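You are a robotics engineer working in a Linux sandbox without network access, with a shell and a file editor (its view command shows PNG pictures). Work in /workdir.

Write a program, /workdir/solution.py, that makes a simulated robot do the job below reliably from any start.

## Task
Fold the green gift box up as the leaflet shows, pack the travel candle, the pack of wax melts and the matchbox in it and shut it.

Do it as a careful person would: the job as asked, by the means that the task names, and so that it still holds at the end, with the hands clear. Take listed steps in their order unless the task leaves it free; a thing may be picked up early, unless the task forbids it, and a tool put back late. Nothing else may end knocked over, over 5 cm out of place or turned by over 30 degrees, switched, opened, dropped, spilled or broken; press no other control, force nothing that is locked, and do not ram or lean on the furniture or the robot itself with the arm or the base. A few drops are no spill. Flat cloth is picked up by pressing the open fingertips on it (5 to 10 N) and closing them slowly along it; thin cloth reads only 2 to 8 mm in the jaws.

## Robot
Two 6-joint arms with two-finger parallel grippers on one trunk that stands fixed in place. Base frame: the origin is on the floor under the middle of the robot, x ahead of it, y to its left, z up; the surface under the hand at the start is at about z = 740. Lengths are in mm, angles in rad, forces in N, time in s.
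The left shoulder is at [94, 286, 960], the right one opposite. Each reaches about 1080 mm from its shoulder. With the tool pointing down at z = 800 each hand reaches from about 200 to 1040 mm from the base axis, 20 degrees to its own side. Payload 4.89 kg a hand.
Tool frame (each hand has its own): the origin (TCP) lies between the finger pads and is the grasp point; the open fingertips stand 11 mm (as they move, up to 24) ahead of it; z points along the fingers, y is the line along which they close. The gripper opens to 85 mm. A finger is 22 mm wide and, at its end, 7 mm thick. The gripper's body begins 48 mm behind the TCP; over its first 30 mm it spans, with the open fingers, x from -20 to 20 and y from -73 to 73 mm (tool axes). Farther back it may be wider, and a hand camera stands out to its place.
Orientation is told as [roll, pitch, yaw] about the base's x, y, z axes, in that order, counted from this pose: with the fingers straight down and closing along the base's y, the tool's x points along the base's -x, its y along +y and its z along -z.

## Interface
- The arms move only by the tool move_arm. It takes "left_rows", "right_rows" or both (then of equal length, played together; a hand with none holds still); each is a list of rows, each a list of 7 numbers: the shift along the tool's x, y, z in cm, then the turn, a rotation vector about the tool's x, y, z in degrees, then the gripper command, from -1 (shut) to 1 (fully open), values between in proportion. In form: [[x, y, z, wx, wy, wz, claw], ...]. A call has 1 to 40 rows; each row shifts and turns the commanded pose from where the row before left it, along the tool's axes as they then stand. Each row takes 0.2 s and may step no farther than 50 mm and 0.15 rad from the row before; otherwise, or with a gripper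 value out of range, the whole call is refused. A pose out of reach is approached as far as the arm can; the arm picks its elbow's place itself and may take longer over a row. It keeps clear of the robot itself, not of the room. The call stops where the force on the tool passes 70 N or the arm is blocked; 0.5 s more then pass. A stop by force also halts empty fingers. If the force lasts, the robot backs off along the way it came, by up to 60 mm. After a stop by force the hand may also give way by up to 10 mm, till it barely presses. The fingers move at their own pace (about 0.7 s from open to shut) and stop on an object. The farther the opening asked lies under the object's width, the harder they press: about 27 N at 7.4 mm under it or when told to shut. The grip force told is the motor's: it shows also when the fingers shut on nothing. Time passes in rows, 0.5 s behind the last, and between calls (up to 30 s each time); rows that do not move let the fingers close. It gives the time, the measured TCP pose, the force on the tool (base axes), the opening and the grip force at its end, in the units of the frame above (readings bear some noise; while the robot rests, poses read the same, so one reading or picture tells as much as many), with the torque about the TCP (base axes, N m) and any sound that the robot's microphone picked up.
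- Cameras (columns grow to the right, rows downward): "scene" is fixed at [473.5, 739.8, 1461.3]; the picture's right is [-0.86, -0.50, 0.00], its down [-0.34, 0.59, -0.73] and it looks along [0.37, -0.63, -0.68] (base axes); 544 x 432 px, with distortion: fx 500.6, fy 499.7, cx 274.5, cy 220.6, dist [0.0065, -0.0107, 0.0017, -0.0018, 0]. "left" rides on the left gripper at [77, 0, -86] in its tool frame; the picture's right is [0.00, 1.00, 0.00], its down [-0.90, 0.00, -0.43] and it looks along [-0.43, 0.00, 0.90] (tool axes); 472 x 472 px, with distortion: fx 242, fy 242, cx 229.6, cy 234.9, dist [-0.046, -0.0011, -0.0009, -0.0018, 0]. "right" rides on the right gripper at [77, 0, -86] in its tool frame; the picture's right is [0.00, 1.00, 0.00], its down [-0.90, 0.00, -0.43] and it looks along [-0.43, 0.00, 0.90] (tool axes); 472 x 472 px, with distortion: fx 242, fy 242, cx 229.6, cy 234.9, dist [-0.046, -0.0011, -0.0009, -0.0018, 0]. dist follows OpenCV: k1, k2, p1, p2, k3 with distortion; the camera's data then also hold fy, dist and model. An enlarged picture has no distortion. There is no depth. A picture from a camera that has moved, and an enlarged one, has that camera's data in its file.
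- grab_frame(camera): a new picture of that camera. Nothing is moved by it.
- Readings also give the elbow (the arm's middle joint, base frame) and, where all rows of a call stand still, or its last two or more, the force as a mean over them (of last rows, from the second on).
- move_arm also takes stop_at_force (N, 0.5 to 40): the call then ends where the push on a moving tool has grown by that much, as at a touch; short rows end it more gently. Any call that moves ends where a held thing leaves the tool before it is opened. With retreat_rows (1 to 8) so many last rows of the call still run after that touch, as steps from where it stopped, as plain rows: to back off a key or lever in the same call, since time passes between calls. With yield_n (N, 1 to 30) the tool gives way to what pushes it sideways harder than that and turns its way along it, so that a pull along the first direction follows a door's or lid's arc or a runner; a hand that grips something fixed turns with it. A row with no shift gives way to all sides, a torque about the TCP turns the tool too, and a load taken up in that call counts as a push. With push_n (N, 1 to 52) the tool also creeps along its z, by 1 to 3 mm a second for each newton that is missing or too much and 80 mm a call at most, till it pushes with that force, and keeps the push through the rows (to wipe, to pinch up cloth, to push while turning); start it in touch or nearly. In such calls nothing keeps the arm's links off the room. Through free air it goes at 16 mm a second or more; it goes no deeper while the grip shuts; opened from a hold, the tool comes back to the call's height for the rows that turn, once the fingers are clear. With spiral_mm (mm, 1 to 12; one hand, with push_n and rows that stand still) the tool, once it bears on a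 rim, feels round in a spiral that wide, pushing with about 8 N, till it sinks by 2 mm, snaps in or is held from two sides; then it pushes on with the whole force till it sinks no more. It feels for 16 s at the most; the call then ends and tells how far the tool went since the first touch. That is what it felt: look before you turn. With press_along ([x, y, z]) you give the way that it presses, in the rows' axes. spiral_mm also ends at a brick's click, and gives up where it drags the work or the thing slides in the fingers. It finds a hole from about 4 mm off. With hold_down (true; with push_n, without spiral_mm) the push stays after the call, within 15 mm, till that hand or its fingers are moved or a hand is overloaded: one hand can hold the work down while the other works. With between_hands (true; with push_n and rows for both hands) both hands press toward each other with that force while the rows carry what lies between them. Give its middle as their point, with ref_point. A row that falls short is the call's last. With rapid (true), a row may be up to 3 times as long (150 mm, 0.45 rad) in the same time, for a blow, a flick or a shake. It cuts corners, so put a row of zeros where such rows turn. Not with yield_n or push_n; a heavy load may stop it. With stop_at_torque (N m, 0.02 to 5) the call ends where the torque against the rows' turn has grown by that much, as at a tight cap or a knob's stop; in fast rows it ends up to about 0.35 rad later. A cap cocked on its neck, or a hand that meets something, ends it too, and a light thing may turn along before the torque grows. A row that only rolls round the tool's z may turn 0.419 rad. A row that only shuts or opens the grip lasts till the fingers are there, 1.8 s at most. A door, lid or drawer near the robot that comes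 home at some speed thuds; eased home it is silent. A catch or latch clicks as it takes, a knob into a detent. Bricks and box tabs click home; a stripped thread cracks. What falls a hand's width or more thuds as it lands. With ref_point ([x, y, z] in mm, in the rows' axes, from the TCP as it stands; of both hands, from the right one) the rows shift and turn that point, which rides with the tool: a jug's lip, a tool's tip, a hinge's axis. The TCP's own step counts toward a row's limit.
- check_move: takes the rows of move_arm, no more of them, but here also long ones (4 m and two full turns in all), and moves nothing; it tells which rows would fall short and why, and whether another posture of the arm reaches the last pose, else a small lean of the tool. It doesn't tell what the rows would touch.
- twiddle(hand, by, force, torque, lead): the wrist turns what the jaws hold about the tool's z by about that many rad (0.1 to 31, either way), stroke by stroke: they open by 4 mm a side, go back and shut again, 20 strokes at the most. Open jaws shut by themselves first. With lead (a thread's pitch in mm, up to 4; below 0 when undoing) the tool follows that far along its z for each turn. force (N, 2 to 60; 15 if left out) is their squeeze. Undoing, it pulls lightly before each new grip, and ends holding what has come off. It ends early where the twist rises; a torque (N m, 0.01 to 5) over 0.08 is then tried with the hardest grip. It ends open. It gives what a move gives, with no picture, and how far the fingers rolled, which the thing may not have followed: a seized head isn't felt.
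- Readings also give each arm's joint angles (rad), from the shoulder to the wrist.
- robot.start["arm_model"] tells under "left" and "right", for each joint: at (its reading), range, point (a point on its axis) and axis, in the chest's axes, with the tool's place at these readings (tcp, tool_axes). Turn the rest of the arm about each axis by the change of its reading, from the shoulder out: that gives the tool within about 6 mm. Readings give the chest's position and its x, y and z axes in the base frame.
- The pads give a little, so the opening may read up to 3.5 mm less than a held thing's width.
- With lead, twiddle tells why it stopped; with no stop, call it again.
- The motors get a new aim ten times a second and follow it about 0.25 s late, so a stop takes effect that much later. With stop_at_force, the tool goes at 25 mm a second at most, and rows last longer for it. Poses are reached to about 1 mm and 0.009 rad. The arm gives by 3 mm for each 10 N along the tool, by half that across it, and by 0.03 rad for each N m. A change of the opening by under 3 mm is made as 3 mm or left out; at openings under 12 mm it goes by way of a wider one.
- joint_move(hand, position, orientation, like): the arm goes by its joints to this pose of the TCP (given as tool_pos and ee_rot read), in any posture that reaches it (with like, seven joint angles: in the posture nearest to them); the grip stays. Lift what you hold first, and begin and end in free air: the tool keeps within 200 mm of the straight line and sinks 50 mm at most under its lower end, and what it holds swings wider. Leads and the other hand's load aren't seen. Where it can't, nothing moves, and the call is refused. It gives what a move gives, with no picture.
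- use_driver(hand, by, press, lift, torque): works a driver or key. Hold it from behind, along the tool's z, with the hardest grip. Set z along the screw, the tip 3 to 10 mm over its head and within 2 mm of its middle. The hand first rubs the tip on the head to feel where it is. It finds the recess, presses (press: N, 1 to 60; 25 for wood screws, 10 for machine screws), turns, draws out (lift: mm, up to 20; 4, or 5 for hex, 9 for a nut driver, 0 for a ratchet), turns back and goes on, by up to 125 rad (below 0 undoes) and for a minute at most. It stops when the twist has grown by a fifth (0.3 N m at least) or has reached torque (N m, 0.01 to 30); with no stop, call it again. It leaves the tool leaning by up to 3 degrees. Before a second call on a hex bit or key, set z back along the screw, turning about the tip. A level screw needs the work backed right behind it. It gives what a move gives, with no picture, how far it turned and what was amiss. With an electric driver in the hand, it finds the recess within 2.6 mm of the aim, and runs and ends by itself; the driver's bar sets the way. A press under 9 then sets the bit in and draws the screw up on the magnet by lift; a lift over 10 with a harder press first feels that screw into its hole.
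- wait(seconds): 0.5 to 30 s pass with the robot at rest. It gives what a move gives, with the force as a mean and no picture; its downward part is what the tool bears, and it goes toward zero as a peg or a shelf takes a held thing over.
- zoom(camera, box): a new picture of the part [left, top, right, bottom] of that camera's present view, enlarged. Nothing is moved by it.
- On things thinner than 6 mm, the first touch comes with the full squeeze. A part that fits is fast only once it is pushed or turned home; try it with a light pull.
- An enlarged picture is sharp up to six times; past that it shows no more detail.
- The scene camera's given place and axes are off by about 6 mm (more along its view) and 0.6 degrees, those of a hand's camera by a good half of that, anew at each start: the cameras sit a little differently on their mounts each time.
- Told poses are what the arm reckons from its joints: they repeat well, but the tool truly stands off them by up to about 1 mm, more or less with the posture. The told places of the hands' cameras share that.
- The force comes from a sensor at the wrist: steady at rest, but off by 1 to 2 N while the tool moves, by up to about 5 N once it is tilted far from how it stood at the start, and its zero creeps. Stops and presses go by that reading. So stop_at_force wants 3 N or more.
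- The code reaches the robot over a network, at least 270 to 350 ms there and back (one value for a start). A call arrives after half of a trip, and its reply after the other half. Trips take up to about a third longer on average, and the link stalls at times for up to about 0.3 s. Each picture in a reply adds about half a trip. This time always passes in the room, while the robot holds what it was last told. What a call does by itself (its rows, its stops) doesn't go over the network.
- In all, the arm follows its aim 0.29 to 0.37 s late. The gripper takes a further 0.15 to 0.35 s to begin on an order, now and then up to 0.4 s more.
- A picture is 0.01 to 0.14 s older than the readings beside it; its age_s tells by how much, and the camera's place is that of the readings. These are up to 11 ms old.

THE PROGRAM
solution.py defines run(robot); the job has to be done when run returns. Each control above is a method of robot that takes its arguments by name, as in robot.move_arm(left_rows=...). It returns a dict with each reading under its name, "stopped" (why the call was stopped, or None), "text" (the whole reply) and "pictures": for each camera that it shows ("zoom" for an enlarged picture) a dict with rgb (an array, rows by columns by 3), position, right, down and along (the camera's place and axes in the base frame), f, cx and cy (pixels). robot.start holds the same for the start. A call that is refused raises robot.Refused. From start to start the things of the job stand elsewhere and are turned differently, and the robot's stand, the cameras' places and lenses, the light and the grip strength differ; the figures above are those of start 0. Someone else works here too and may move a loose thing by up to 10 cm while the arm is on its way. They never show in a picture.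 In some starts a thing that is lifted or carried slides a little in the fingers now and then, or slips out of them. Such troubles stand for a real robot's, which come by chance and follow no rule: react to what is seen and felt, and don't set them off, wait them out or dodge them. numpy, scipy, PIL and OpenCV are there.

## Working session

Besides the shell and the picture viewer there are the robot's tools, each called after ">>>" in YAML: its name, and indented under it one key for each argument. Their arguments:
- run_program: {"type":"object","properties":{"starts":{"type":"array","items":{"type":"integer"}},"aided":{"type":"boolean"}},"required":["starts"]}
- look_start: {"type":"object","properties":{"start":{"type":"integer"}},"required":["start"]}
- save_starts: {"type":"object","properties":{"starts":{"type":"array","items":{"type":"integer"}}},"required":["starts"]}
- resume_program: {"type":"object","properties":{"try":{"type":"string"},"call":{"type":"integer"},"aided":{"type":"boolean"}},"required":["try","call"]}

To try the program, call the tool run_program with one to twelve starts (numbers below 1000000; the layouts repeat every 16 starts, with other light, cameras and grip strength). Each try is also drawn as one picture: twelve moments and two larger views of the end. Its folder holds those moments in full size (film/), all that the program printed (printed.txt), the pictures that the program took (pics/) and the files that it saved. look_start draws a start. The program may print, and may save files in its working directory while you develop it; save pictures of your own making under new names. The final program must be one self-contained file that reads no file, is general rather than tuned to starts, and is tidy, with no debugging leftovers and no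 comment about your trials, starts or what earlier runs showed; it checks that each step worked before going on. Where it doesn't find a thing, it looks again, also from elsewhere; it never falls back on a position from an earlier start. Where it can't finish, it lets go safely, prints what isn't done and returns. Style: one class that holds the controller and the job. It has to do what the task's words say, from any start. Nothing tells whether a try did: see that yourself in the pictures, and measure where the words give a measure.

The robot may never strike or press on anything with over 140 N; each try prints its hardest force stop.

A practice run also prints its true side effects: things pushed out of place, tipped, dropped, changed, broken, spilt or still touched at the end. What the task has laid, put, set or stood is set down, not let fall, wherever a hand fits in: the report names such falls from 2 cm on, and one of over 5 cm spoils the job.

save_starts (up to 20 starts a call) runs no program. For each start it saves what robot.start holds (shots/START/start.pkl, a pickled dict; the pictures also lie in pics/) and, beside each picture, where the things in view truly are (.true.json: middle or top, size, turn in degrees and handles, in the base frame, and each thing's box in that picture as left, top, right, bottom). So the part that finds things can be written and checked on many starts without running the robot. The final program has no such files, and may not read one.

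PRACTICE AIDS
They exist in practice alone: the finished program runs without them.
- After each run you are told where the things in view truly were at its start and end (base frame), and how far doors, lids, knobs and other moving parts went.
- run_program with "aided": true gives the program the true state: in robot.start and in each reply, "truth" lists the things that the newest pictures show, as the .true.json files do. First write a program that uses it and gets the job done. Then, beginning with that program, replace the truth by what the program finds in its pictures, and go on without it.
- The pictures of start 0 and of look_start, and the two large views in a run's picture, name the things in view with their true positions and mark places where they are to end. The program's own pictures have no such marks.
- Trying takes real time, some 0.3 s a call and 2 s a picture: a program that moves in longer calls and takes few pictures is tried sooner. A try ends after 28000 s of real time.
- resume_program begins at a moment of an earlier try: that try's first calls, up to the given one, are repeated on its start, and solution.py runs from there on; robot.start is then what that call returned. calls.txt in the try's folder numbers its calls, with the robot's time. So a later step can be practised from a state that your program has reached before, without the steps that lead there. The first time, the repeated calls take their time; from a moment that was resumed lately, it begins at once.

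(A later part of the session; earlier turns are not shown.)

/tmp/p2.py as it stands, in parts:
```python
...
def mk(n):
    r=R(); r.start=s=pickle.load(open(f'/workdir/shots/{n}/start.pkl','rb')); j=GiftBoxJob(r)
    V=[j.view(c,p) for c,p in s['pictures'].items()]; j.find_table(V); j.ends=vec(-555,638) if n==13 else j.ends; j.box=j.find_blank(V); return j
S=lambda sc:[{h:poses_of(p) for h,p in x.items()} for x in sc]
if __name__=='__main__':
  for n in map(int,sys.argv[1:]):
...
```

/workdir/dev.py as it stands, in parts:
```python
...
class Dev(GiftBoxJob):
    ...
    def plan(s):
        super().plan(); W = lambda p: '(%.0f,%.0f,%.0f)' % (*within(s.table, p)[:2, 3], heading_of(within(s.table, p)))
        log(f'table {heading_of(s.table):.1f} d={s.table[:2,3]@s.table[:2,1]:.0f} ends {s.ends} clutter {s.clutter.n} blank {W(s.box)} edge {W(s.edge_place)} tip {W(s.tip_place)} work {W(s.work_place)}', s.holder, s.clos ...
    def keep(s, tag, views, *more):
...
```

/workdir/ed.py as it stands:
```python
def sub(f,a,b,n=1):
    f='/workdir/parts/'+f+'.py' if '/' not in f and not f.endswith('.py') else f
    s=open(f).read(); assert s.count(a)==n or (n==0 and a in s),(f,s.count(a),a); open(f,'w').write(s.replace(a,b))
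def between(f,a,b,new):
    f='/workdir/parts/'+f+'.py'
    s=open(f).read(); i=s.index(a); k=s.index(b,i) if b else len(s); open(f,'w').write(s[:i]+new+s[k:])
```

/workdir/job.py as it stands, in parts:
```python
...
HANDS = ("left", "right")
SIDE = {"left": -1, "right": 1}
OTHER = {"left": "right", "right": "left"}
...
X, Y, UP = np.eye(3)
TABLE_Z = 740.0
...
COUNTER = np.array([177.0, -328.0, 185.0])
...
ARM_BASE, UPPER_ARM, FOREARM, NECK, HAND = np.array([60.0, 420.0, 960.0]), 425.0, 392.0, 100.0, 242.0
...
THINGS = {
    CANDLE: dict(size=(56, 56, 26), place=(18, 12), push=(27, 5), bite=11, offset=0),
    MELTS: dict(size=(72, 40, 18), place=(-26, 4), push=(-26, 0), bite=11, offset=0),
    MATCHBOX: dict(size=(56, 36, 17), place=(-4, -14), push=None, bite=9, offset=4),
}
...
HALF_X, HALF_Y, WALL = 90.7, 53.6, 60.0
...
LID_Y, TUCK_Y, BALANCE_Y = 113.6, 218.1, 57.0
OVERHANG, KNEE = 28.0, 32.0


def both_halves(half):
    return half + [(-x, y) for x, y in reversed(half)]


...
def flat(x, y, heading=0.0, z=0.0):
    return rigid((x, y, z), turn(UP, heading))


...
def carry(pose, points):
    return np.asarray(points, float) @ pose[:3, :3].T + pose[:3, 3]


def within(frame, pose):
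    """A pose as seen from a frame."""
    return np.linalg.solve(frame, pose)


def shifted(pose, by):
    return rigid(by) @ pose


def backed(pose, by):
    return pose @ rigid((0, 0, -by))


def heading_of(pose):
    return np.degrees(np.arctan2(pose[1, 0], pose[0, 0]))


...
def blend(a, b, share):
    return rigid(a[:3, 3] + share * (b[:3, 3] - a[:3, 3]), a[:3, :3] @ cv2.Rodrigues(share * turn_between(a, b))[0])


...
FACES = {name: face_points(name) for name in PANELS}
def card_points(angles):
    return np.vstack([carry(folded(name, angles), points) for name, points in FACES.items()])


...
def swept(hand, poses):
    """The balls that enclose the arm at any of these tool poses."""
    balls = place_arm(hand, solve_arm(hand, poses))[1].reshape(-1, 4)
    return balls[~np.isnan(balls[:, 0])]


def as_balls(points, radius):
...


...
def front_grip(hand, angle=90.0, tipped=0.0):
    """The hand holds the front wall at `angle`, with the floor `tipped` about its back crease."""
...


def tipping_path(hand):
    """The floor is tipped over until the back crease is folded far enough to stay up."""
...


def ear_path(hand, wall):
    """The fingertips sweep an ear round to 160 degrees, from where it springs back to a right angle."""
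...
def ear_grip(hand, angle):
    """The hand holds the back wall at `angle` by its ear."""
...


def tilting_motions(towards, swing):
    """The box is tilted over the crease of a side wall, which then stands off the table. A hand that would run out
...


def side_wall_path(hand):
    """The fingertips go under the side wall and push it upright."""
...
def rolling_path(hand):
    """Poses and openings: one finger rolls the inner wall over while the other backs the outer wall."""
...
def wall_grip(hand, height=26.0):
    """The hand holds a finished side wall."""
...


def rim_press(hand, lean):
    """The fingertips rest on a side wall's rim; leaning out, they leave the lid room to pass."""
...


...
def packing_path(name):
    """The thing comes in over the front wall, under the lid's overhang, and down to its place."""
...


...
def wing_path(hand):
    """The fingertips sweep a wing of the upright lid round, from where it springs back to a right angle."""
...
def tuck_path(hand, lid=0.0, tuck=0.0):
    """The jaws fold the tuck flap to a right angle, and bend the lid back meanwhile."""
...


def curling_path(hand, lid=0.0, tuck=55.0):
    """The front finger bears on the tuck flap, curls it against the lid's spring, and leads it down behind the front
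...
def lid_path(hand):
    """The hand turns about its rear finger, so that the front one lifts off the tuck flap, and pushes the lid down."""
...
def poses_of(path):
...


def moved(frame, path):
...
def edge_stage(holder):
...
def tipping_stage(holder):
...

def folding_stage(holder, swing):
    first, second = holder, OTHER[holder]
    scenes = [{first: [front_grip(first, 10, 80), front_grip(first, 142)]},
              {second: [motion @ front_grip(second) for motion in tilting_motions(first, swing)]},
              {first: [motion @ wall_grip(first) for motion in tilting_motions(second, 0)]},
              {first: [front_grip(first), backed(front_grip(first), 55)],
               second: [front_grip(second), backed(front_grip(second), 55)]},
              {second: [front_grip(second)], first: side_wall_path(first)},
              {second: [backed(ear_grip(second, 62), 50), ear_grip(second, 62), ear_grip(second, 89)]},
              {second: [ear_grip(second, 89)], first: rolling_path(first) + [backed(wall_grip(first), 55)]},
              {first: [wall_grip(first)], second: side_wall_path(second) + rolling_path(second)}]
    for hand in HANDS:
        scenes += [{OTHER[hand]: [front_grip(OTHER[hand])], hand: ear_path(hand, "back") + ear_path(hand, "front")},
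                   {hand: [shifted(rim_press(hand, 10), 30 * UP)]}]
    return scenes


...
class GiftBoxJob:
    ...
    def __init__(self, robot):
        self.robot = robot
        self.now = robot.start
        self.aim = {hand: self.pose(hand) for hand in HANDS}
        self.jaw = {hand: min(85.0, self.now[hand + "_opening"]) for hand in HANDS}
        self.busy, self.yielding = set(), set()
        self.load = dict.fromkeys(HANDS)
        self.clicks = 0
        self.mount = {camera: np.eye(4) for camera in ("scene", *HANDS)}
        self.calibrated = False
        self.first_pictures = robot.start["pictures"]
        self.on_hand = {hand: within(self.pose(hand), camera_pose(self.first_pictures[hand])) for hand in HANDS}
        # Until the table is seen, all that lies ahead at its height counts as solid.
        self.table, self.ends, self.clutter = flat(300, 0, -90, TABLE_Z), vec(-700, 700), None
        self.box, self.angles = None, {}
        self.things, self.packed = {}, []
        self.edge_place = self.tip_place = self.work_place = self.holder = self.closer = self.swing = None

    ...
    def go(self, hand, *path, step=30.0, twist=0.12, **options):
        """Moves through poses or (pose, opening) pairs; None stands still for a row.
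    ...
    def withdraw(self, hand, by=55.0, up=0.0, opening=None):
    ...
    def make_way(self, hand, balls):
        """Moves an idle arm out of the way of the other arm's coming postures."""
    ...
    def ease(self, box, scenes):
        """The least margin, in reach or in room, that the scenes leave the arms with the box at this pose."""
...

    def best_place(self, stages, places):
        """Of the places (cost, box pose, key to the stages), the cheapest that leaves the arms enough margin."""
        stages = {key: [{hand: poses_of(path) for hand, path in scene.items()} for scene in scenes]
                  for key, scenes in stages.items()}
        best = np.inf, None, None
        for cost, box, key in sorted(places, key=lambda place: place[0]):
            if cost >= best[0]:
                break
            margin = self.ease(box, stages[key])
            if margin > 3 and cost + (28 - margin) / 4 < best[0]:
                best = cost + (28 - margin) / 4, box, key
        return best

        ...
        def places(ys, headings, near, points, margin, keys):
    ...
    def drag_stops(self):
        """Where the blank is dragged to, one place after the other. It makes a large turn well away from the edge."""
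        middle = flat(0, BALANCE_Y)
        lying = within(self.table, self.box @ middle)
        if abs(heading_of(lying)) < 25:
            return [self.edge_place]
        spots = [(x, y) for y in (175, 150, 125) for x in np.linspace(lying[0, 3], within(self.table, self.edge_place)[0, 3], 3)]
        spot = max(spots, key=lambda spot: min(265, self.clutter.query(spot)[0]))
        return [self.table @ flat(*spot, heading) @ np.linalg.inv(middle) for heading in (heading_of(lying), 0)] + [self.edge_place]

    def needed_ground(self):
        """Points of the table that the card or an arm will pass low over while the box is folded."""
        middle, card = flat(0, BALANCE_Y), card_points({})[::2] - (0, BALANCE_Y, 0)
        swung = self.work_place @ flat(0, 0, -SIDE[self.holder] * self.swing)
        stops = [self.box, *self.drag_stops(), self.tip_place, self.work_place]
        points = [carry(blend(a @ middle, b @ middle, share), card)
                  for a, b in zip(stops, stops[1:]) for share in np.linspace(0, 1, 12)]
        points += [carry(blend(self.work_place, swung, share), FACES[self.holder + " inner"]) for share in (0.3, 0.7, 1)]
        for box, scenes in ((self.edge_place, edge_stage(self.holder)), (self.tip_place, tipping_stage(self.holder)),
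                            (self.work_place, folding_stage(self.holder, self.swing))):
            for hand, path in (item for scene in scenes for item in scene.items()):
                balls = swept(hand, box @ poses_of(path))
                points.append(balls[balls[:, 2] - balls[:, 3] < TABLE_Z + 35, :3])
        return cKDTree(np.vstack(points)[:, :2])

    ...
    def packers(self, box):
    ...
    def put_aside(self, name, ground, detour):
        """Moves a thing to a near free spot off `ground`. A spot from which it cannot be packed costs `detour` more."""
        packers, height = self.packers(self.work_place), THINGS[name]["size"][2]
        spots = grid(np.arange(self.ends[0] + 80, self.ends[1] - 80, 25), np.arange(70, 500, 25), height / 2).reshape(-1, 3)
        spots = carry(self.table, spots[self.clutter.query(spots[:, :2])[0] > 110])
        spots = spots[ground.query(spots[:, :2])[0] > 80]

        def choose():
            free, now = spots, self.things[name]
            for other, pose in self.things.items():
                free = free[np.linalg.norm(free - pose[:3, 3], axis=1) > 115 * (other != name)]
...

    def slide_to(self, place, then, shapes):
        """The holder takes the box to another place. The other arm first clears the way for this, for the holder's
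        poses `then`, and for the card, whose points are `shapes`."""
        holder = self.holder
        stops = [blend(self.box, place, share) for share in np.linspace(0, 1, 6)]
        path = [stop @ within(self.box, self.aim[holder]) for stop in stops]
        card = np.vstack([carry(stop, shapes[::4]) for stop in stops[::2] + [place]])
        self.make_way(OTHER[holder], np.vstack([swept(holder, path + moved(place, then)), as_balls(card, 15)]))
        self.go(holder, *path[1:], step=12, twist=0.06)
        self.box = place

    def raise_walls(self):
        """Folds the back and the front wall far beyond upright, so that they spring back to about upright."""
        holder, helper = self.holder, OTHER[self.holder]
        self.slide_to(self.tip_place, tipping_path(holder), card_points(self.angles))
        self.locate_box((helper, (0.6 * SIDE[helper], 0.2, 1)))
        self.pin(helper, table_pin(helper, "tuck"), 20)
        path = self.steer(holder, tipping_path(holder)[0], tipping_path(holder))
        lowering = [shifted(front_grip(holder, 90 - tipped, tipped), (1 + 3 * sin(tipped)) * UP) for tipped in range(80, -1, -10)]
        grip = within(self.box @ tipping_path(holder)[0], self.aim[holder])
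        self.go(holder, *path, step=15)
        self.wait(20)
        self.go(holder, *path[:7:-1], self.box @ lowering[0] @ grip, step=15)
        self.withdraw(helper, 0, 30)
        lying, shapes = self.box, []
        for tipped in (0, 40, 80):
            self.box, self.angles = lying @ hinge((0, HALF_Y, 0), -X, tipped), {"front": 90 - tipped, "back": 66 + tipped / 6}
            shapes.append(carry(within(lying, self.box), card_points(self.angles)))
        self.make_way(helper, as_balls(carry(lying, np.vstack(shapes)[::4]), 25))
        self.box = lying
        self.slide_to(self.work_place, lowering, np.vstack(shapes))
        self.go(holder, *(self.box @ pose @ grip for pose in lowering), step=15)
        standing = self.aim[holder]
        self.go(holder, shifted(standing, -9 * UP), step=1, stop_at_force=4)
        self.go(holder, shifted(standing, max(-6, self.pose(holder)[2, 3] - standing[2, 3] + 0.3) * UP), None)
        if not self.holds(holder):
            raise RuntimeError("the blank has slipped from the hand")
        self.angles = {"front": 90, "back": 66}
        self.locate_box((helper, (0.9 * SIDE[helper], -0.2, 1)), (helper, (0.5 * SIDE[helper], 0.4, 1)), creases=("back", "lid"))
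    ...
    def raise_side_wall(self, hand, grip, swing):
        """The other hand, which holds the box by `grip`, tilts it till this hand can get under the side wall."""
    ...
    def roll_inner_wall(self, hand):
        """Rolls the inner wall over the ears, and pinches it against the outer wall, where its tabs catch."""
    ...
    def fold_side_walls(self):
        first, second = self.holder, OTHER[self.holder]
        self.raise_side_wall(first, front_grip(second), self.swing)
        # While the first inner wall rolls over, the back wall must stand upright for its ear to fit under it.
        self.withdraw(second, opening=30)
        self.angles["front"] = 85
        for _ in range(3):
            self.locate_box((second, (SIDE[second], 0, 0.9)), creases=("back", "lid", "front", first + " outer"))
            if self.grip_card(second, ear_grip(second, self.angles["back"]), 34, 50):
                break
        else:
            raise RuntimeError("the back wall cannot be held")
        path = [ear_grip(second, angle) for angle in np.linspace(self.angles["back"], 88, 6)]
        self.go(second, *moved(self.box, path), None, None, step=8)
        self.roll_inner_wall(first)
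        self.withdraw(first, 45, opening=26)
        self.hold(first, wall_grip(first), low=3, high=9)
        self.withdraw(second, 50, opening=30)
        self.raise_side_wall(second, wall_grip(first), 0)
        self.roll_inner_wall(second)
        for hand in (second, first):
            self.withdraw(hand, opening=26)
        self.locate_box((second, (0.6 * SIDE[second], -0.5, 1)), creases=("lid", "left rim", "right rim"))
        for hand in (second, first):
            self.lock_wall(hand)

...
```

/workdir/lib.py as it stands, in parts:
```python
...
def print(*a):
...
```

```bash
cd /workdir
python3 - <<'E'
from ed import *
between('b_paths','def folding_stage(holder, swing):',None,'''def ear_stage(holder):
    scenes = [{holder: [front_grip(holder, 10, 80), front_grip(holder, 142)]},
              {hand: [front_grip(hand), backed(front_grip(hand), 55)] for hand in HANDS}]
    return scenes + [{OTHER[hand]: [front_grip(OTHER[hand])], hand: ear_path(hand, "back") + ear_path(hand, "front")}
                     for hand in HANDS]


def first_wall_stage(hand, swing):
    other = OTHER[hand]
    return [{other: [motion @ front_grip(other) for motion in tilting_motions(hand, swing)]},
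            {other: [front_grip(other)], hand: side_wall_path(hand)},
            {other: [backed(ear_grip(other, 62), 50), ear_grip(other, 62), ear_grip(other, 89)]},
            {other: [ear_grip(other, 89)], hand: rolling_path(hand) + [backed(wall_grip(hand), 55)]}]


def second_wall_stage(hand):
    other = OTHER[hand]
    return [{other: [motion @ wall_grip(other) for motion in tilting_motions(hand, 0)]},
            {other: [wall_grip(other)], hand: side_wall_path(hand) + rolling_path(hand)}]


def closing_stage(closer):
    holder = OTHER[closer]
    return [{closer: [backed(wall_grip(closer), 60), wall_grip(closer)], holder: wing_path(holder)},
            {holder: [backed(wall_grip(holder), 60), wall_grip(holder)],
             closer: wing_path(closer) + [backed(tuck_path(closer)[0], 50)] + tuck_path(closer)},
            {holder: [shifted(rim_press(holder, 25), 40 * UP), rim_press(holder, 25)],
             closer: curling_path(closer) + lid_path(closer)},
            {closer: [pose for name in THINGS for pose in packing_path(name)]},
            *({hand: [shifted(rim_press(hand, 10), 30 * UP)]} for hand in HANDS)]
''')
between('e_plan','    def best_place(self, stages, places):',None,'''    def best_place(self, variants, last, ys, headings, support):
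        """The cost, the box pose (x, y, heading on the table) and the variant of a stage that suit the arms best.
        `variants` gives cost and scenes for each key; the card's points `support` must lie on the table."""
        variants = {key: (cost, [{hand: poses_of(path) for hand, path in scene.items()} for scene in scenes])
                    for key, (cost, scenes) in variants.items()}
        choices = []
        for place in itertools.product(np.arange(self.ends[0] + 240, self.ends[1] - 240, 30), ys, headings):
            x, y, heading = place
            if carry(flat(*place), [(*point, 0) for point in support])[:, 1].min() > 5:
                cost = abs(x - last[0]) / 80 + abs(y - ys[0]) / 30 + abs(heading) / 25 + (place != last)
                choices += [(cost + variants[key][0], place, key) for key in variants]
        best = np.inf, last, None
        for cost, place, key in sorted(choices):
            if cost >= best[0]:
                break
            margin = self.ease(self.table @ flat(*place), variants[key][1])
            if margin > 3 and cost + (28 - margin) / 3 < best[0]:
                best = cost + (28 - margin) / 3, place, key
        return best

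    def plan(self):
        """Chooses where the blank is gripped at the table's edge, where it is tipped, where each stage of the folding
        is done, and which hand holds it first and which shuts it."""
        ys, headings, options = (105, 90, 120, 78, 68), range(-60, 61, 5), []
        for holder in HANDS:
            work = [(0, (within(self.table, self.box)[0, 3],))]
            for variants, front in (({0: (0, ear_stage(holder))}, 15),
                                    ({swing: (swing / 20, first_wall_stage(holder, swing)) for swing in (0, 30, 65)}, 15),
                                    ({0: (0, second_wall_stage(OTHER[holder]))}, 15),
                                    ({closer: (0, closing_stage(closer)) for closer in HANDS}, 40)):
                work.append(self.best_place(variants, work[-1][1], ys, headings, both_halves([(HALF_X, -front)])))
            tip = self.best_place({0: (0, tipping_stage(holder))}, work[1][1], (0, -20, 30, -38), np.arange(-75, 76, 7.5),
                                  both_halves([(30, HALF_Y), (62, 255)]))
            edge = self.best_place({0: (0, edge_stage(holder))}, work[1][1], (HALF_Y - OVERHANG,), (0,), [(0, 0)])
            options.append((sum(stage[0] for stage in (edge, tip, *work)), holder, edge, tip, *work[1:]))
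        cost, self.holder, *stages = min(options)
        if np.isinf(cost):
            raise RuntimeError("the table has no place where both hands can fold the box")
        self.places = {name: self.table @ flat(*stage[1]) for name, stage in zip(STAGES, stages)}
        self.swing, self.closer = stages[3][2], stages[5][2]
''')
sub('a_head','OVERHANG, KNEE = 28.0, 32.0','OVERHANG, KNEE = 28.0, 32.0\nSTAGES = ("edge", "tipping", "ears", "first wall", "second wall", "closing")')
sub('c_move','self.edge_place = self.tip_place = self.work_place = self.holder = self.closer = self.swing = None','self.places, self.holder, self.closer, self.swing = {}, None, None, None')
sub('f_things','self.edge_place]\n        spots','self.places["edge"]]\n        spots')
sub('f_things','''        spots = [(x, y) for y in (175, 150, 125) for x in np.linspace(lying[0, 3], within(self.table, self.edge_place)[0, 3], 3)]''','''        xs = np.linspace(lying[0, 3], within(self.table, self.places["edge"])[0, 3], 3)
        spots = [(x, y) for y in (175, 150, 125) for x in xs]''')
sub('f_things','''        return [self.table @ flat(*spot, heading) @ np.linalg.inv(middle) for heading in (heading_of(lying), 0)] + [self.edge_place]''','''        return [*(self.table @ flat(*spot, heading) @ np.linalg.inv(middle) for heading in (heading_of(lying), 0)), self.places["edge"]]''')
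between('f_things','        swung = self.work_place','        return cKDTree(np.vstack(points)','''        stops = [self.box, *self.drag_stops(), *(self.places[stage] for stage in STAGES[1:-1])]
        points = [carry(blend(a @ middle, b @ middle, share), card)
                  for a, b in zip(stops, stops[1:]) for share in np.linspace(0, 1, 12)]
        points += [carry(blend(stops[-1], self.places["closing"], share), FACES["floor"] * 1.3) for share in (0.3, 0.7, 1)]
        points += [carry(self.places["first wall"] @ motion, FACES[self.holder + " inner"])
                   for motion in (flat(0, 0, -SIDE[self.holder] * self.swing * share) for share in (0.3, 0.7, 1))]
        for stage, scenes in zip(STAGES, (edge_stage(self.holder), tipping_stage(self.holder), ear_stage(self.holder),
                                          first_wall_stage(self.holder, self.swing), second_wall_stage(OTHER[self.holder]))):
            for hand, path in (item for scene in scenes for item in scene.items()):
                balls = swept(hand, self.places[stage] @ poses_of(path))
                points.append(balls[balls[:, 2] - balls[:, 3] < TABLE_Z + 35, :3])
''')
sub('f_things','self.packers(self.work_place)','self.packers(self.places["closing"])')
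between('g_fold','    def slide_to(self, place, then, shapes):','    def raise_walls','''    def slide_to(self, hand, stage, then=(), shapes=None):
        """The hand that holds the box takes it to the place of a stage. The other arm first clears the way for this,
        for the hand's poses `then`, and for the card, whose points are `shapes`."""
        place, shapes = self.places[stage], card_points(self.angles) if shapes is None else shapes
        stops = [blend(self.box, place, share) for share in np.linspace(0, 1, 6)]
        path = [stop @ within(self.box, self.aim[hand]) for stop in stops]
        card = np.vstack([carry(stop, shapes[::4]) for stop in stops[::2] + [place]])
        self.make_way(OTHER[hand], np.vstack([swept(hand, path + moved(place, then)), as_balls(card, 15)]))
        self.go(hand, *path[1:], step=12, twist=0.06)
        self.box = place

''')
sub('g_fold','self.slide_to(self.tip_place, tipping_path(holder), card_points(self.angles))','self.slide_to(holder, "tipping", tipping_path(holder))')
sub('g_fold','self.slide_to(self.work_place, lowering, np.vstack(shapes))','self.slide_to(holder, "ears", lowering, np.vstack(shapes))')
sub('g_fold','''        self.raise_side_wall(first, front_grip(second), self.swing)''','''        self.slide_to(second, "first wall")
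        self.raise_side_wall(first, front_grip(second), self.swing)''')
sub('g_fold','''        self.raise_side_wall(second, wall_grip(first), 0)
        self.roll_inner_wall(second)
        for hand in (second, first):
            self.withdraw(hand, opening=26)
''','''        self.slide_to(first, "second wall")
        self.raise_side_wall(second, wall_grip(first), 0)
        self.roll_inner_wall(second)
        self.withdraw(second, opening=26)
        self.slide_to(first, "closing")
        self.withdraw(first, opening=26)
''')
sub('dev.py',"edge {W(s.edge_place)} tip {W(s.tip_place)} work {W(s.work_place)}'","'+' '.join(map(W,s.places.values()))")
E
./build; cat > /tmp/p3.py <<'E'
exec(open('/tmp/p2.py').read().split("if __name__")[0])
for n in map(int,sys.argv[1:]):
  j=mk(n); t0=j.table
  for dy in (0,25,50):
    j.table=t0@flat(0,dy); t=time.time(); d=j.table[:2,3]@j.table[:2,1]
    try: j.plan()
    except RuntimeError as e: print(n,round(d),e); continue
    F=lambda p:'(%.0f,%.0f,%.0f)'%(*p[:2,3],heading_of(p)); W=lambda p:F(within(j.table@flat(j.ends[1]-600,0),p)); h=j.holder
    st=(edge_stage(h),tipping_stage(h),ear_stage(h),first_wall_stage(h,j.swing),second_wall_stage(OTHER[h]),closing_stage(j.closer))
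    print(n,round(d),h,j.closer,j.swing,*(W(p)+'%.0f'%j.ease(p,S(s)) for p,s in zip(j.places.values(),st)),'%.0fs'%(time.time()-t))
E
(timeout 550 python3 /tmp/p3.py 13 8 0 2 > /tmp/o1 & timeout 550 python3 /tmp/p3.py 14 3 5 10 > /tmp/o2; wait); cat /tmp/o1 /tmp/o2
```

```text
13 582 right right 30 (-263,26,-0)28 (-143,0,53)28 (-53,105,30)28 (-83,68,15)28 (-83,68,15)28 (-83,105,35)28 2s
13 607 right right 30 (-233,26,-0)28 (-113,0,53)28 (-23,105,35)27 (-203,68,25)28 (-113,68,15)27 (-143,105,40)28 4s
13 632 the table has no place where both hands can fold the box
8 294 right left 0 (101,26,0)28 (221,0,30)28 (101,105,30)28 (101,105,0)28 (131,105,60)28 (131,105,35)28 2s
8 319 right left 0 (131,26,0)28 (221,0,38)28 (131,105,30)28 (131,105,30)28 (131,105,60)28 (131,105,40)28 2s
8 344 right left 0 (131,26,0)28 (221,-0,38)28 (131,105,30)28 (131,105,30)28 (131,105,60)28 (131,105,40)28 1s
0 583 right left 0 (13,26,-0)28 (13,0,-7)28 (13,105,-10)28 (13,105,-10)28 (13,105,20)28 (13,105,-0)28 1s
0 608 left left 0 (73,26,-0)28 (13,0,-7)28 (13,105,-0)28 (43,105,25)28 (43,105,-0)28 (43,105,-0)28 1s
0 633 left left 30 (13,26,-0)28 (13,-20,-7)28 (13,105,-0)28 (13,105,5)28 (13,105,5)28 (13,105,-0)28 1s
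2 626 left left 65 (22,26,0)28 (-38,-20,-15)28 (-38,105,0)28 (-38,105,0)28 (-38,105,0)28 (-38,105,0)28 1s
2 651 left left 0 (-38,26,0)27 (-38,-38,-15)28 (-38,105,0)28 (82,105,25)28 (82,105,0)28 (82,105,0)28 1s
2 676 left left 30 (-38,26,0)28 (52,-38,-8)18 (-38,90,0)28 (52,105,5)28 (52,105,5)28 (52,90,0)28 2s
14 595 left right 0 (38,26,-0)28 (98,0,52)28 (38,105,60)28 (38,90,20)28 (38,105,-5)28 (38,105,40)28 2s
14 620 right right 65 (-22,26,-0)28 (98,0,52)28 (-22,105,40)28 (-52,78,40)28 (8,90,55)28 (8,105,45)27 4s
14 645 the table has no place where both hands can fold the box
3 633 left left 30 (18,26,0)28 (18,-20,-7)28 (18,105,0)28 (18,105,0)28 (18,105,0)28 (18,105,0)28 1s
3 658 left left 0 (18,26,0)28 (18,-38,-7)28 (18,105,0)28 (78,105,20)28 (78,105,20)28 (78,105,0)28 1s
3 683 right left 0 (108,26,0)28 (318,-38,7)9 (108,68,-10)28 (78,105,0)28 (78,105,15)28 (78,90,0)28 2s
5 590 right left 0 (-16,26,0)28 (-16,0,-15)28 (-16,105,-20)28 (-16,105,-20)28 (44,105,25)28 (44,105,0)28 1s
5 615 right left 0 (44,26,0)28 (74,-20,-7)28 (44,105,-15)28 (44,105,-15)28 (74,105,20)28 (74,105,0)28 1s
5 640 right left 0 (104,26,0)28 (104,-38,-7)28 (104,105,-15)28 (104,105,-15)28 (104,105,20)28 (104,105,0)28 1s
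10 588 right left 0 (71,26,-0)28 (71,0,-0)28 (71,105,-0)28 (71,105,-0)28 (71,105,-0)28 (71,105,-0)28 1s
10 613 left left 0 (71,26,-0)28 (71,0,-8)28 (71,105,-0)28 (71,105,5)28 (71,105,5)28 (71,105,5)28 1s
10 638 right left 0 (71,26,-0)28 (71,-38,-0)28 (71,105,-10)28 (71,105,-10)28 (71,105,5)28 (71,105,5)28 1s
```

```bash
cd /workdir; cat > /tmp/p7.py <<'E'
exec(open('/tmp/p2.py').read().split("if __name__")[0])
n=int(sys.argv[1]); j=mk(n); j.table=j.table@flat(0,float(sys.argv[2]))
bp=j.best_place
def spy(*a):
    r=bp(*a); print(np.round(r[0],1),np.round(r[1]),r[2]); return r
j.best_place=spy
try: j.plan()
except RuntimeError as e: print(e)
E
python3 /tmp/p7.py 13 50 > /tmp/o1 & python3 /tmp/p7.py 14 50 > /tmp/o2; wait; paste /tmp/o1 /tmp/o2
```

```text
inf [-1.] None	inf [44.] None
inf [-1.] None	inf [44.] None
3.2 [-45.  68. -10.] 0	1.9 [24. 90. -5.] 0
6.3 [-135.  105.   45.] right	6.9 [114. 105.  45.] right
inf [-1.] None	inf [44.] None
1.2 [15. 26.  0.] 0	1.1 [54. 26.  0.] 0
3.6 [ 75. 105.  40.] 0	2.9 [ 54. 105.  45.] 0
16.6 [-195.   78.   40.] 65	inf [ 54. 105.  45.] None
inf [-195.   78.   40.] None	inf [ 54. 105.  45.] None
5.9 [-135.  105.   45.] right	6.5 [114. 105.  45.] right
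8.3 [-15.  30.  60.] 0	5.8 [144.  30.  68.] 0
4.0 [-165.   26.    0.] 0	2.0 [84. 26.  0.] 0
the table has no place where both hands can fold the box	the table has no place where both hands can fold the box
```

```bash
cd /workdir; cat > /tmp/p4.py <<'E'
exec(open('/tmp/p2.py').read().split("if __name__")[0])
n=int(sys.argv[1]); j=mk(n); j.table=j.table@flat(0,float(sys.argv[2])); y=float(sys.argv[3]); print('d',j.table[:2,3]@j.table[:2,1],j.ends,[carry(np.linalg.inv(j.table),ARM_BASE*(1,-SIDE[h],1)).round() for h in HANDS])
a=first_wall_stage('right',65); b=second_wall_stage('left')
st=S([a[0],first_wall_stage('right',30)[0],a[2],a[3],b[0],{'right':[wall_grip('right')],'left':side_wall_path('left')},{'right':[wall_grip('right')],'left':rolling_path('left')[:5]},{'right':[wall_grip('right')],'left':rolling_path('left')[5:]}])
names='tiltL65 tiltL30 eargrip rollR tiltR sideL rollL1 rollL2'.split()
xs=np.arange(-255,140,30); hs=(80,70,60,50,40,30,20,10,0,-10)
M=np.array([[[j.ease(j.table@flat(x,y,h),[sc]) for x in xs] for h in hs] for sc in st])
f=lambda v:'  .' if v>=27.5 else ' --' if not np.isfinite(v) else '%3d'%max(v,-99)
for group in (range(0,4),range(4,8)):
    print(' | '.join(names[k].ljust(3*len(xs)) for k in group))
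    for i,h in enumerate(hs): print(' | '.join(''.join(f(v) for v in M[k,i]) for k in group),h)
print(xs)
E
python3 /tmp/p4.py 13 55 68 > /tmp/o1 & python3 /tmp/p4.py 14 45 68 > /tmp/o2; wait; cat /tmp/o1 /tmp/o2
```

```text
d 636.891128916367 [-555.  638.] [array([-249., -885.,  220.]), array([ 355., -302.,  220.])]
tiltL65                                    | tiltL30                                    | eargrip                                    | rollR                                     
 -- -- -- -- -- -- -- -- -- -- -- -- -- -- |  -- -- -- -- -- -- -- -- -- -- -- -- -- -- |   .  .  .  .  .  .  .  . 26  8 -- -- -- -- |  -- --  4  1  0 -1 -3 -4 -5 -7 -- -- -- -- 80
 -- -- -- -- -- -- -- -- -- -- -- -- -- -- |  -- -- -- -- -- -- -- -- -- -- -- -- -- -- |   .  .  .  .  .  .  .  .  . 21 10 -- -- -- |  21 18 15 12  9  6  4  1 -1 -3 -4 -- -- -- 70
 -- -- -- -- -- -- -- -- -- -- -- -- -- -- |  -- -- -- -- -- -- -- -- -- -- -- -- -- -- |   .  .  .  .  .  .  .  . 24 14 -- -- -- -- |   .  .  .  . 23 19 15 11  8  4  1 -1 -3 -- 60
 11  8 -- -- -- -- -- -- -- -- -- -- -- -- |  -- -- -- -- -- -- -- -- -- -- -- -- -- -- |   .  .  .  .  .  . 25 19 11 -- -- -- -- -- |   .  .  .  .  .  .  . 26 21 16 11  7  3  0 50
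 23 20 16 11 -- -- -- -- -- -- -- -- -- -- |  -- -- -- -- -- -- -- -- -- -- -- -- -- -- |  10 14 16 16 15 12  8 -- -- -- -- -- -- -- |   .  .  .  .  .  .  .  .  .  . 26 19 14  8 40
  .  . 26 22 15  7 -- -- -- -- -- -- -- -- |  -- -- -- -- -- -- -- -- -- -- -- -- -- -- |  -- -- -- -- -- -- -- -- -- -- -- -- -- -- |   .  .  .  .  .  .  .  .  .  .  .  .  . 22 30
 21 22 22 20 17 13 -- -- -- -- -- -- -- -- |  21 19 14 -- -- -- -- -- -- -- -- -- -- -- |  -- -- -- -- -- -- -- -- -- -- -- -- -- -- |   .  .  .  .  .  .  .  .  .  .  .  .  .  . 20
  9 11 11 10  8 -- -- -- -- -- -- -- -- -- |  25 26 26 21 14 -- -- -- -- -- -- -- -- -- |  -- -- -- -- -- -- -- -- -- -- -- -- -- -- |   .  .  .  .  .  .  .  .  .  .  .  .  .  . 10
 -- -- -- -- -- -- -- -- -- -- -- -- -- -- |   8 12 15 15 12  7 -- -- -- -- -- -- -- -- |  -- -- -- -- -- -- -- -- -- -- -- -- -- -- |   .  .  .  .  .  .  .  .  .  .  .  .  . -- 0
 -- -- -- -- -- -- -- -- -- -- -- -- -- -- |  -- -- -- -- -- -- -- -- -- -- -- -- -- -- |  -- -- -- -- -- -- -- -- -- -- -- -- -- -- |   .  .  .  .  .  .  .  .  .  .  .  . 27 -- -10
tiltR                                      | sideL                                      | rollL1                                     | rollL2                                    
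  .  .  .  .  .  .  .  .  .  .  . -- -- -- | -48-48-45-30 -7 17  .  .  .  . 18  7  0 -2 | -48-48-45-20  4  .  .  .  .  .  .  .  .  . | -38-32 -9 14  .  .  .  . 24 12 -- -- -- -- 80
  .  .  .  .  .  .  .  .  .  .  .  . -- -- | -48-48-48-48-48-44-21  2 27  .  .  .  . 24 | -48-48-48-48-45-24  0 25  .  .  .  .  .  . | -34-33-30-16  6  .  .  . 24 13 -- -- -- -- 70
  .  .  .  .  .  .  .  .  .  .  .  .  .  . | -48-48-48-48-48-48-48-45-31 -7 16  .  .  . | -48-48-48-48-48-48-45-25  0 24  .  .  .  . | -25-24-22-19-11  6  .  . 21 11 -- -- -- -- 60
  .  .  .  .  .  .  .  .  .  .  .  .  .  . | -48-48-48-48-48-48-48-48-48-48-37-13 11  . | -42-43-46-48-48-48-48-48-45-22  3  .  .  . | -11 -9 -7 -4 -1  3 16 24 15 -- -- -- -- -- 50
  .  .  .  .  .  .  .  .  .  .  .  .  .  . | -54-48-48-48-48-48-48-48-48-48-48-48-35-11 | -20-24-27-31-34-35-34-31-25-19-11  6  .  . |  11 13 15 17 19 18 20 13 -- -- -- -- -- -- 40
  .  .  .  .  .  .  .  .  .  .  .  .  .  . | -99-72-42-33-35-35-33-29-26-21-23-26-29-23 | -35 -5 13 13 13 14 15 13 12 11 11 16  .  . |  13 15 16 16 14 11 -- -- -- -- -- -- -- -- 30
  .  .  .  .  .  .  .  .  .  .  .  .  .  . | -99-99-78-48-18 11 19 19 19 20 21 20 19 17 | -66-36 -6 23  .  .  .  .  .  .  .  .  .  . |  -- -- -- -- -- -- -- -- -- -- -- -- -- -- 20
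  .  .  .  .  .  .  .  .  .  .  .  .  .  . |  -- -- -- -- -- --  8 22  .  .  .  .  . 26 |  -- -- -- -- -- 15  .  .  .  .  .  .  . 21 |  -- -- -- -- -- -- -- -- -- -- -- -- -- -- 10
  .  .  .  .  .  .  .  .  .  .  .  .  .  . |  -- -- -- -- -- -- -- -- -- -- -- -- -- -- |  -- -- -- -- -- -- -- -- -- -- -- -- -- -- |  -- -- -- -- -- -- -- -- -- -- -- -- -- -- 0
 -- 26  .  .  .  .  .  .  .  .  .  .  .  . |  -- -- -- -- -- -- -- -- -- -- -- -- -- -- |  -- -- -- -- -- -- -- -- -- -- -- -- -- -- |  -- -- -- -- -- -- -- -- -- -- -- -- -- -- -10
[-255 -225 -195 -165 -135 -105  -75  -45  -15   15   45   75  105  135]
d 639.7245020179912 [-515.92158606  676.39551156] [array([ -20., -887.,  220.]), array([ 586., -306.,  220.])]
tiltL65                                    | tiltL30                                    | eargrip                                    | rollR                                     
 -- -- -- -- -- -- -- -- -- -- -- -- -- -- |  -- -- -- -- -- -- -- -- -- -- -- -- -- -- |  12 24  .  .  .  .  .  .  .  .  .  .  .  . |  -- -- -- -- -- -- -- -- -- --  3  1  0 -2 80
 -- -- -- -- -- -- -- -- -- -- -- -- -- -- |  -- -- -- -- -- -- -- -- -- -- -- -- -- -- |  --  9 21  .  .  .  .  .  .  .  .  .  .  . |  -- -- -- -- -- -- -- 23 20 17 14 11  8  5 70
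 -- -- -- -- -- -- -- -- -- -- -- -- -- -- |  -- -- -- -- -- -- -- -- -- -- -- -- -- -- |  -- -- -- 14 23  .  .  .  .  .  .  .  .  . |  -- -- -- 22  .  .  .  .  .  .  . 26 22 18 60
 -- -- -- -- --  8  9  9  7 -- -- -- -- -- |  -- -- -- -- -- -- -- -- -- -- -- -- -- -- |  -- -- -- -- -- 13 19 25  .  .  .  .  . 25 |   .  .  .  .  .  .  .  .  .  .  .  .  .  . 50
 -- -- -- 11 16 19 20 20 19 16 12 -- -- -- |  -- -- -- -- -- -- -- -- -- -- -- -- -- -- |  -- -- -- -- -- -- -- --  9 12 13 13 11  8 |   .  .  .  .  .  .  .  .  .  .  .  .  .  . 40
 -- -- -- -- 11 17 22 26  . 26 22 17 10 -- |  -- -- -- -- -- -- -- -- -- -- -- -- -- -- |  -- -- -- -- -- -- -- -- -- -- -- -- -- -- |  25  .  .  .  .  .  .  .  .  .  .  .  .  . 30
 -- -- -- -- --  7 12 16 19 19 19 17 13  8 |  -- -- --  7 15 18 19 19 18 15  8 -- -- -- |  -- -- -- -- -- -- -- -- -- -- -- -- -- -- |  16  .  .  .  .  .  .  .  .  .  .  .  .  . 20
 -- -- -- -- -- -- -- --  7  8  8 -- -- -- |  -- -- -- -- -- 11 17 20 22 23 21 16  9 -- |  -- -- -- -- -- -- -- -- -- -- -- -- -- -- |  13 21  .  .  .  .  .  .  .  .  .  .  .  . 10
 -- -- -- -- -- -- -- -- -- -- -- -- -- -- |  -- -- -- -- -- -- -- -- -- 11 13 11  7 -- |  -- -- -- -- -- -- -- -- -- -- -- -- -- -- |   2 18  .  .  .  .  .  .  .  .  .  .  .  . 0
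 -- -- -- -- -- -- -- -- -- -- -- -- -- -- |  -- -- -- -- -- -- -- -- -- -- -- -- -- -- |  -- -- -- -- -- -- -- -- -- -- -- -- -- -- |  -- -- 16  .  .  .  .  .  .  .  .  .  .  . -10
tiltR                                      | sideL                                      | rollL1                                     | rollL2                                    
  .  .  .  .  .  .  .  .  .  .  .  .  .  . | -48-48-38-15  8  .  .  .  .  .  .  .  .  . | -48-48-35-12 11  .  .  .  .  .  .  .  .  . | -45-42-31 -6 18  .  .  .  .  .  .  .  .  . 80
  .  .  .  .  .  .  .  .  .  .  .  .  .  . | -48-48-48-48-45-26 -3 18  .  .  .  .  .  . | -48-48-48-48-38-15  7  .  .  .  .  .  .  . |  ---40-37-33-14  9  .  .  .  .  .  .  .  . 70
  .  .  .  .  .  .  .  .  .  .  .  .  .  . | -48-48-48-48-48-48-48-38-15  6  .  .  .  . | -38-40-41-43-46-48-40-16  6  .  .  .  .  . |  -- ---27-24-20-10  8  .  .  .  .  .  .  . 60
  .  .  .  .  .  .  .  .  .  .  .  .  .  . | -41-44-47-48-48-48-48-48-48-45-24 -1 21  . | -15-18-21-24-28-31-34-37-35-14  8  .  .  . |  -- -- ---11-11 -6  6 20  .  .  .  .  .  . 50
 --  8  .  .  .  .  .  .  .  .  .  .  .  . | -93-63-33-31-33-36-40-43-46-48-48-45-27 -3 | -33 -3 -2 -5 -8-11-14-18-21-25-22 -5 16  . |  -- -- -- -- --  9 13 24 27  .  .  . 25 21 40
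 -- -- -- 24  .  .  .  .  .  .  .  .  .  . |  -- -- ---51-21-18-21-23-25-28-31-33-35-34 |  -- ---14 15 22 20 18 16 15 14 13 13 19  . |  -- -- -- -- -- -- --  7 11 13 14 13 10 -- 30
 -- -- -- -- --  .  .  .  .  .  .  .  .  . |  -- -- -- -- -- -- -- -- 10 17 18 18 19 19 |  -- -- -- -- -- -- -- 25  .  .  .  .  .  . |  -- -- -- -- -- -- -- -- -- -- -- -- -- -- 20
 -- -- -- -- -- -- 18  .  .  .  .  .  .  . |  -- -- -- -- -- -- -- -- -- -- -- -- -- -- |  -- -- -- -- -- -- -- -- -- -- -- -- -- 17 |  -- -- -- -- -- -- -- -- -- -- -- -- -- -- 10
 -- -- -- -- -- -- -- --  .  .  .  .  .  . |  -- -- -- -- -- -- -- -- -- -- -- -- -- -- |  -- -- -- -- -- -- -- -- -- -- -- -- -- -- |  -- -- -- -- -- -- -- -- -- -- -- -- -- -- 0
 -- -- -- -- -- -- -- -- --  .  .  .  .  . |  -- -- -- -- -- -- -- -- -- -- -- -- -- -- |  -- -- -- -- -- -- -- -- -- -- -- -- -- -- |  -- -- -- -- -- -- -- -- -- -- -- -- -- -- -10
[-255 -225 -195 -165 -135 -105  -75  -45  -15   15   45   75  105  135]
```

```bash
cd /workdir; python3 - <<'E'
from ed import *
sub('e_plan','range(-60, 61, 5)','range(-80, 81, 5)')
between('e_plan','            for variants, front in (','            tip = self','''            for variants, corner in (({0: (0, ear_stage(holder))}, (65, -10)),
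                                     ({swing: (swing / 20, first_wall_stage(holder, swing)) for swing in (0, 30, 65)}, (65, -10)),
                                     ({0: (0, second_wall_stage(OTHER[holder]))}, (65, -10)),
                                     ({closer: (0, closing_stage(closer)) for closer in HANDS}, (HALF_X, -40))):
                work.append(self.best_place(variants, work[-1][1], ys, headings, both_halves([corner])))
''')
E
./build; (timeout 550 python3 /tmp/p3.py 13 8 > /tmp/o1 & timeout 550 python3 /tmp/p3.py 14 15 > /tmp/o2; wait); cat /tmp/o1 /tmp/o2; ls runs/036_start8/*thing* runs/036_start8/*survey*; grep -n "spot" runs/036_start8/log.txt | head -30
```

```text
13 582 right right 30 (-263,26,-0)28 (-143,0,53)28 (-53,105,30)28 (-83,68,15)28 (-83,68,15)28 (-83,105,35)28 2s
13 607 left right 0 (-23,26,-0)28 (-53,0,53)18 (7,105,70)28 (-113,68,15)27 (-113,105,-10)28 (-143,105,40)28 5s
13 632 right right 65 (-203,26,-0)28 (-53,30,60)20 (37,105,40)28 (-233,68,40)24 (-113,78,80)28 (-173,105,45)21 11s
8 294 right left 0 (101,26,0)28 (221,0,30)28 (101,105,30)28 (101,105,0)28 (101,105,65)28 (101,105,40)28 2s
8 319 right left 0 (131,26,0)28 (221,0,38)28 (131,105,30)28 (131,105,30)28 (131,105,60)28 (131,105,40)28 2s
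8 344 right left 0 (131,26,0)28 (221,-0,38)28 (131,105,30)28 (131,105,30)28 (131,105,60)28 (131,105,40)28 1s
14 595 left right 0 (8,26,-0)28 (98,0,52)28 (8,105,65)28 (8,90,20)28 (8,105,-0)28 (8,105,40)28 2s
14 620 right right 65 (-22,26,-0)28 (98,0,52)28 (-22,105,40)28 (-22,68,35)28 (-22,105,65)28 (-22,105,45)28 3s
14 645 right right 65 (8,26,-0)26 (68,30,67)28 (-22,105,45)28 (-112,68,45)8 (-112,78,75)28 (38,105,45)19 6s
15 576 right left 0 (-21,26,-0)25 (-21,0,-7)28 (-21,105,-5)28 (-21,105,-5)28 (-21,105,15)28 (-21,105,-0)28 1s
15 601 right left 0 (-21,26,-0)28 (-21,0,-7)27 (-21,105,-10)28 (-21,105,-10)28 (-21,105,20)28 (-21,105,-0)28 1s
15 626 left left 0 (-21,26,-0)28 (-51,-20,-7)28 (-51,105,-0)28 (9,105,25)28 (9,105,-0)28 (9,105,-0)28 1s
runs/036_start8/v_11_thing.pkl
runs/036_start8/v_192_thing.pkl
runs/036_start8/v_203_thing.pkl
runs/036_start8/v_205_thing.pkl
runs/036_start8/v_207_thing.pkl
runs/036_start8/v_209_thing.pkl
runs/036_start8/v_211_thing.pkl
runs/036_start8/v_213_thing.pkl
runs/036_start8/v_215_thing.pkl
runs/036_start8/v_217_thing.pkl
runs/036_start8/v_219_thing.pkl
runs/036_start8/v_221_thing.pkl
runs/036_start8/v_223_thing.pkl
runs/036_start8/v_225_thing.pkl
runs/036_start8/v_227_thing.pkl
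runs/036_start8/v_229_thing.pkl
runs/036_start8/v_5_survey.pkl
runs/036_start8/v_5_thing.pkl
runs/036_start8/v_8_thing.pkl
4:   spot[5] True candle [-1.7  2.1] melts [-3.9  0.8] 1 matchbox [-3.8 -0.4] -0
8:   spot[8] False candle [-1.7  2.1] melts [-3.9  0.8] 1 matchbox [-3.8 -0.4] -0
9:   spot[11] True matchbox [-1.   2.4] -0
90:   spot[192] True candle [-2.5  3.3]
96:   spot[203] False candle [-0.7 -0.5]
97:   spot[205] True candle [ 0.8 -2. ]
98:   spot[207] False candle [ 0.8 -2. ]
99:   spot[209] True candle [-0.7  1. ]
100:   spot[211] False candle [-0.7  1. ]
101:   spot[213] True candle [ 0.8 -1. ]
102:   spot[215] False candle [ 0.8 -1. ]
103:   spot[217] True candle [-1.7  1. ]
104:   spot[219] False candle [-1.7  1. ]
105:   spot[221] True candle [ 0.8 -1.5]
106:   spot[223] False candle [ 0.8 -1.5]
107:   spot[225] True candle [-0.3  1.1]
108:   spot[227] False candle [-0.3  1.1]
109:   spot[229] True candle [0.1 0.9]
```

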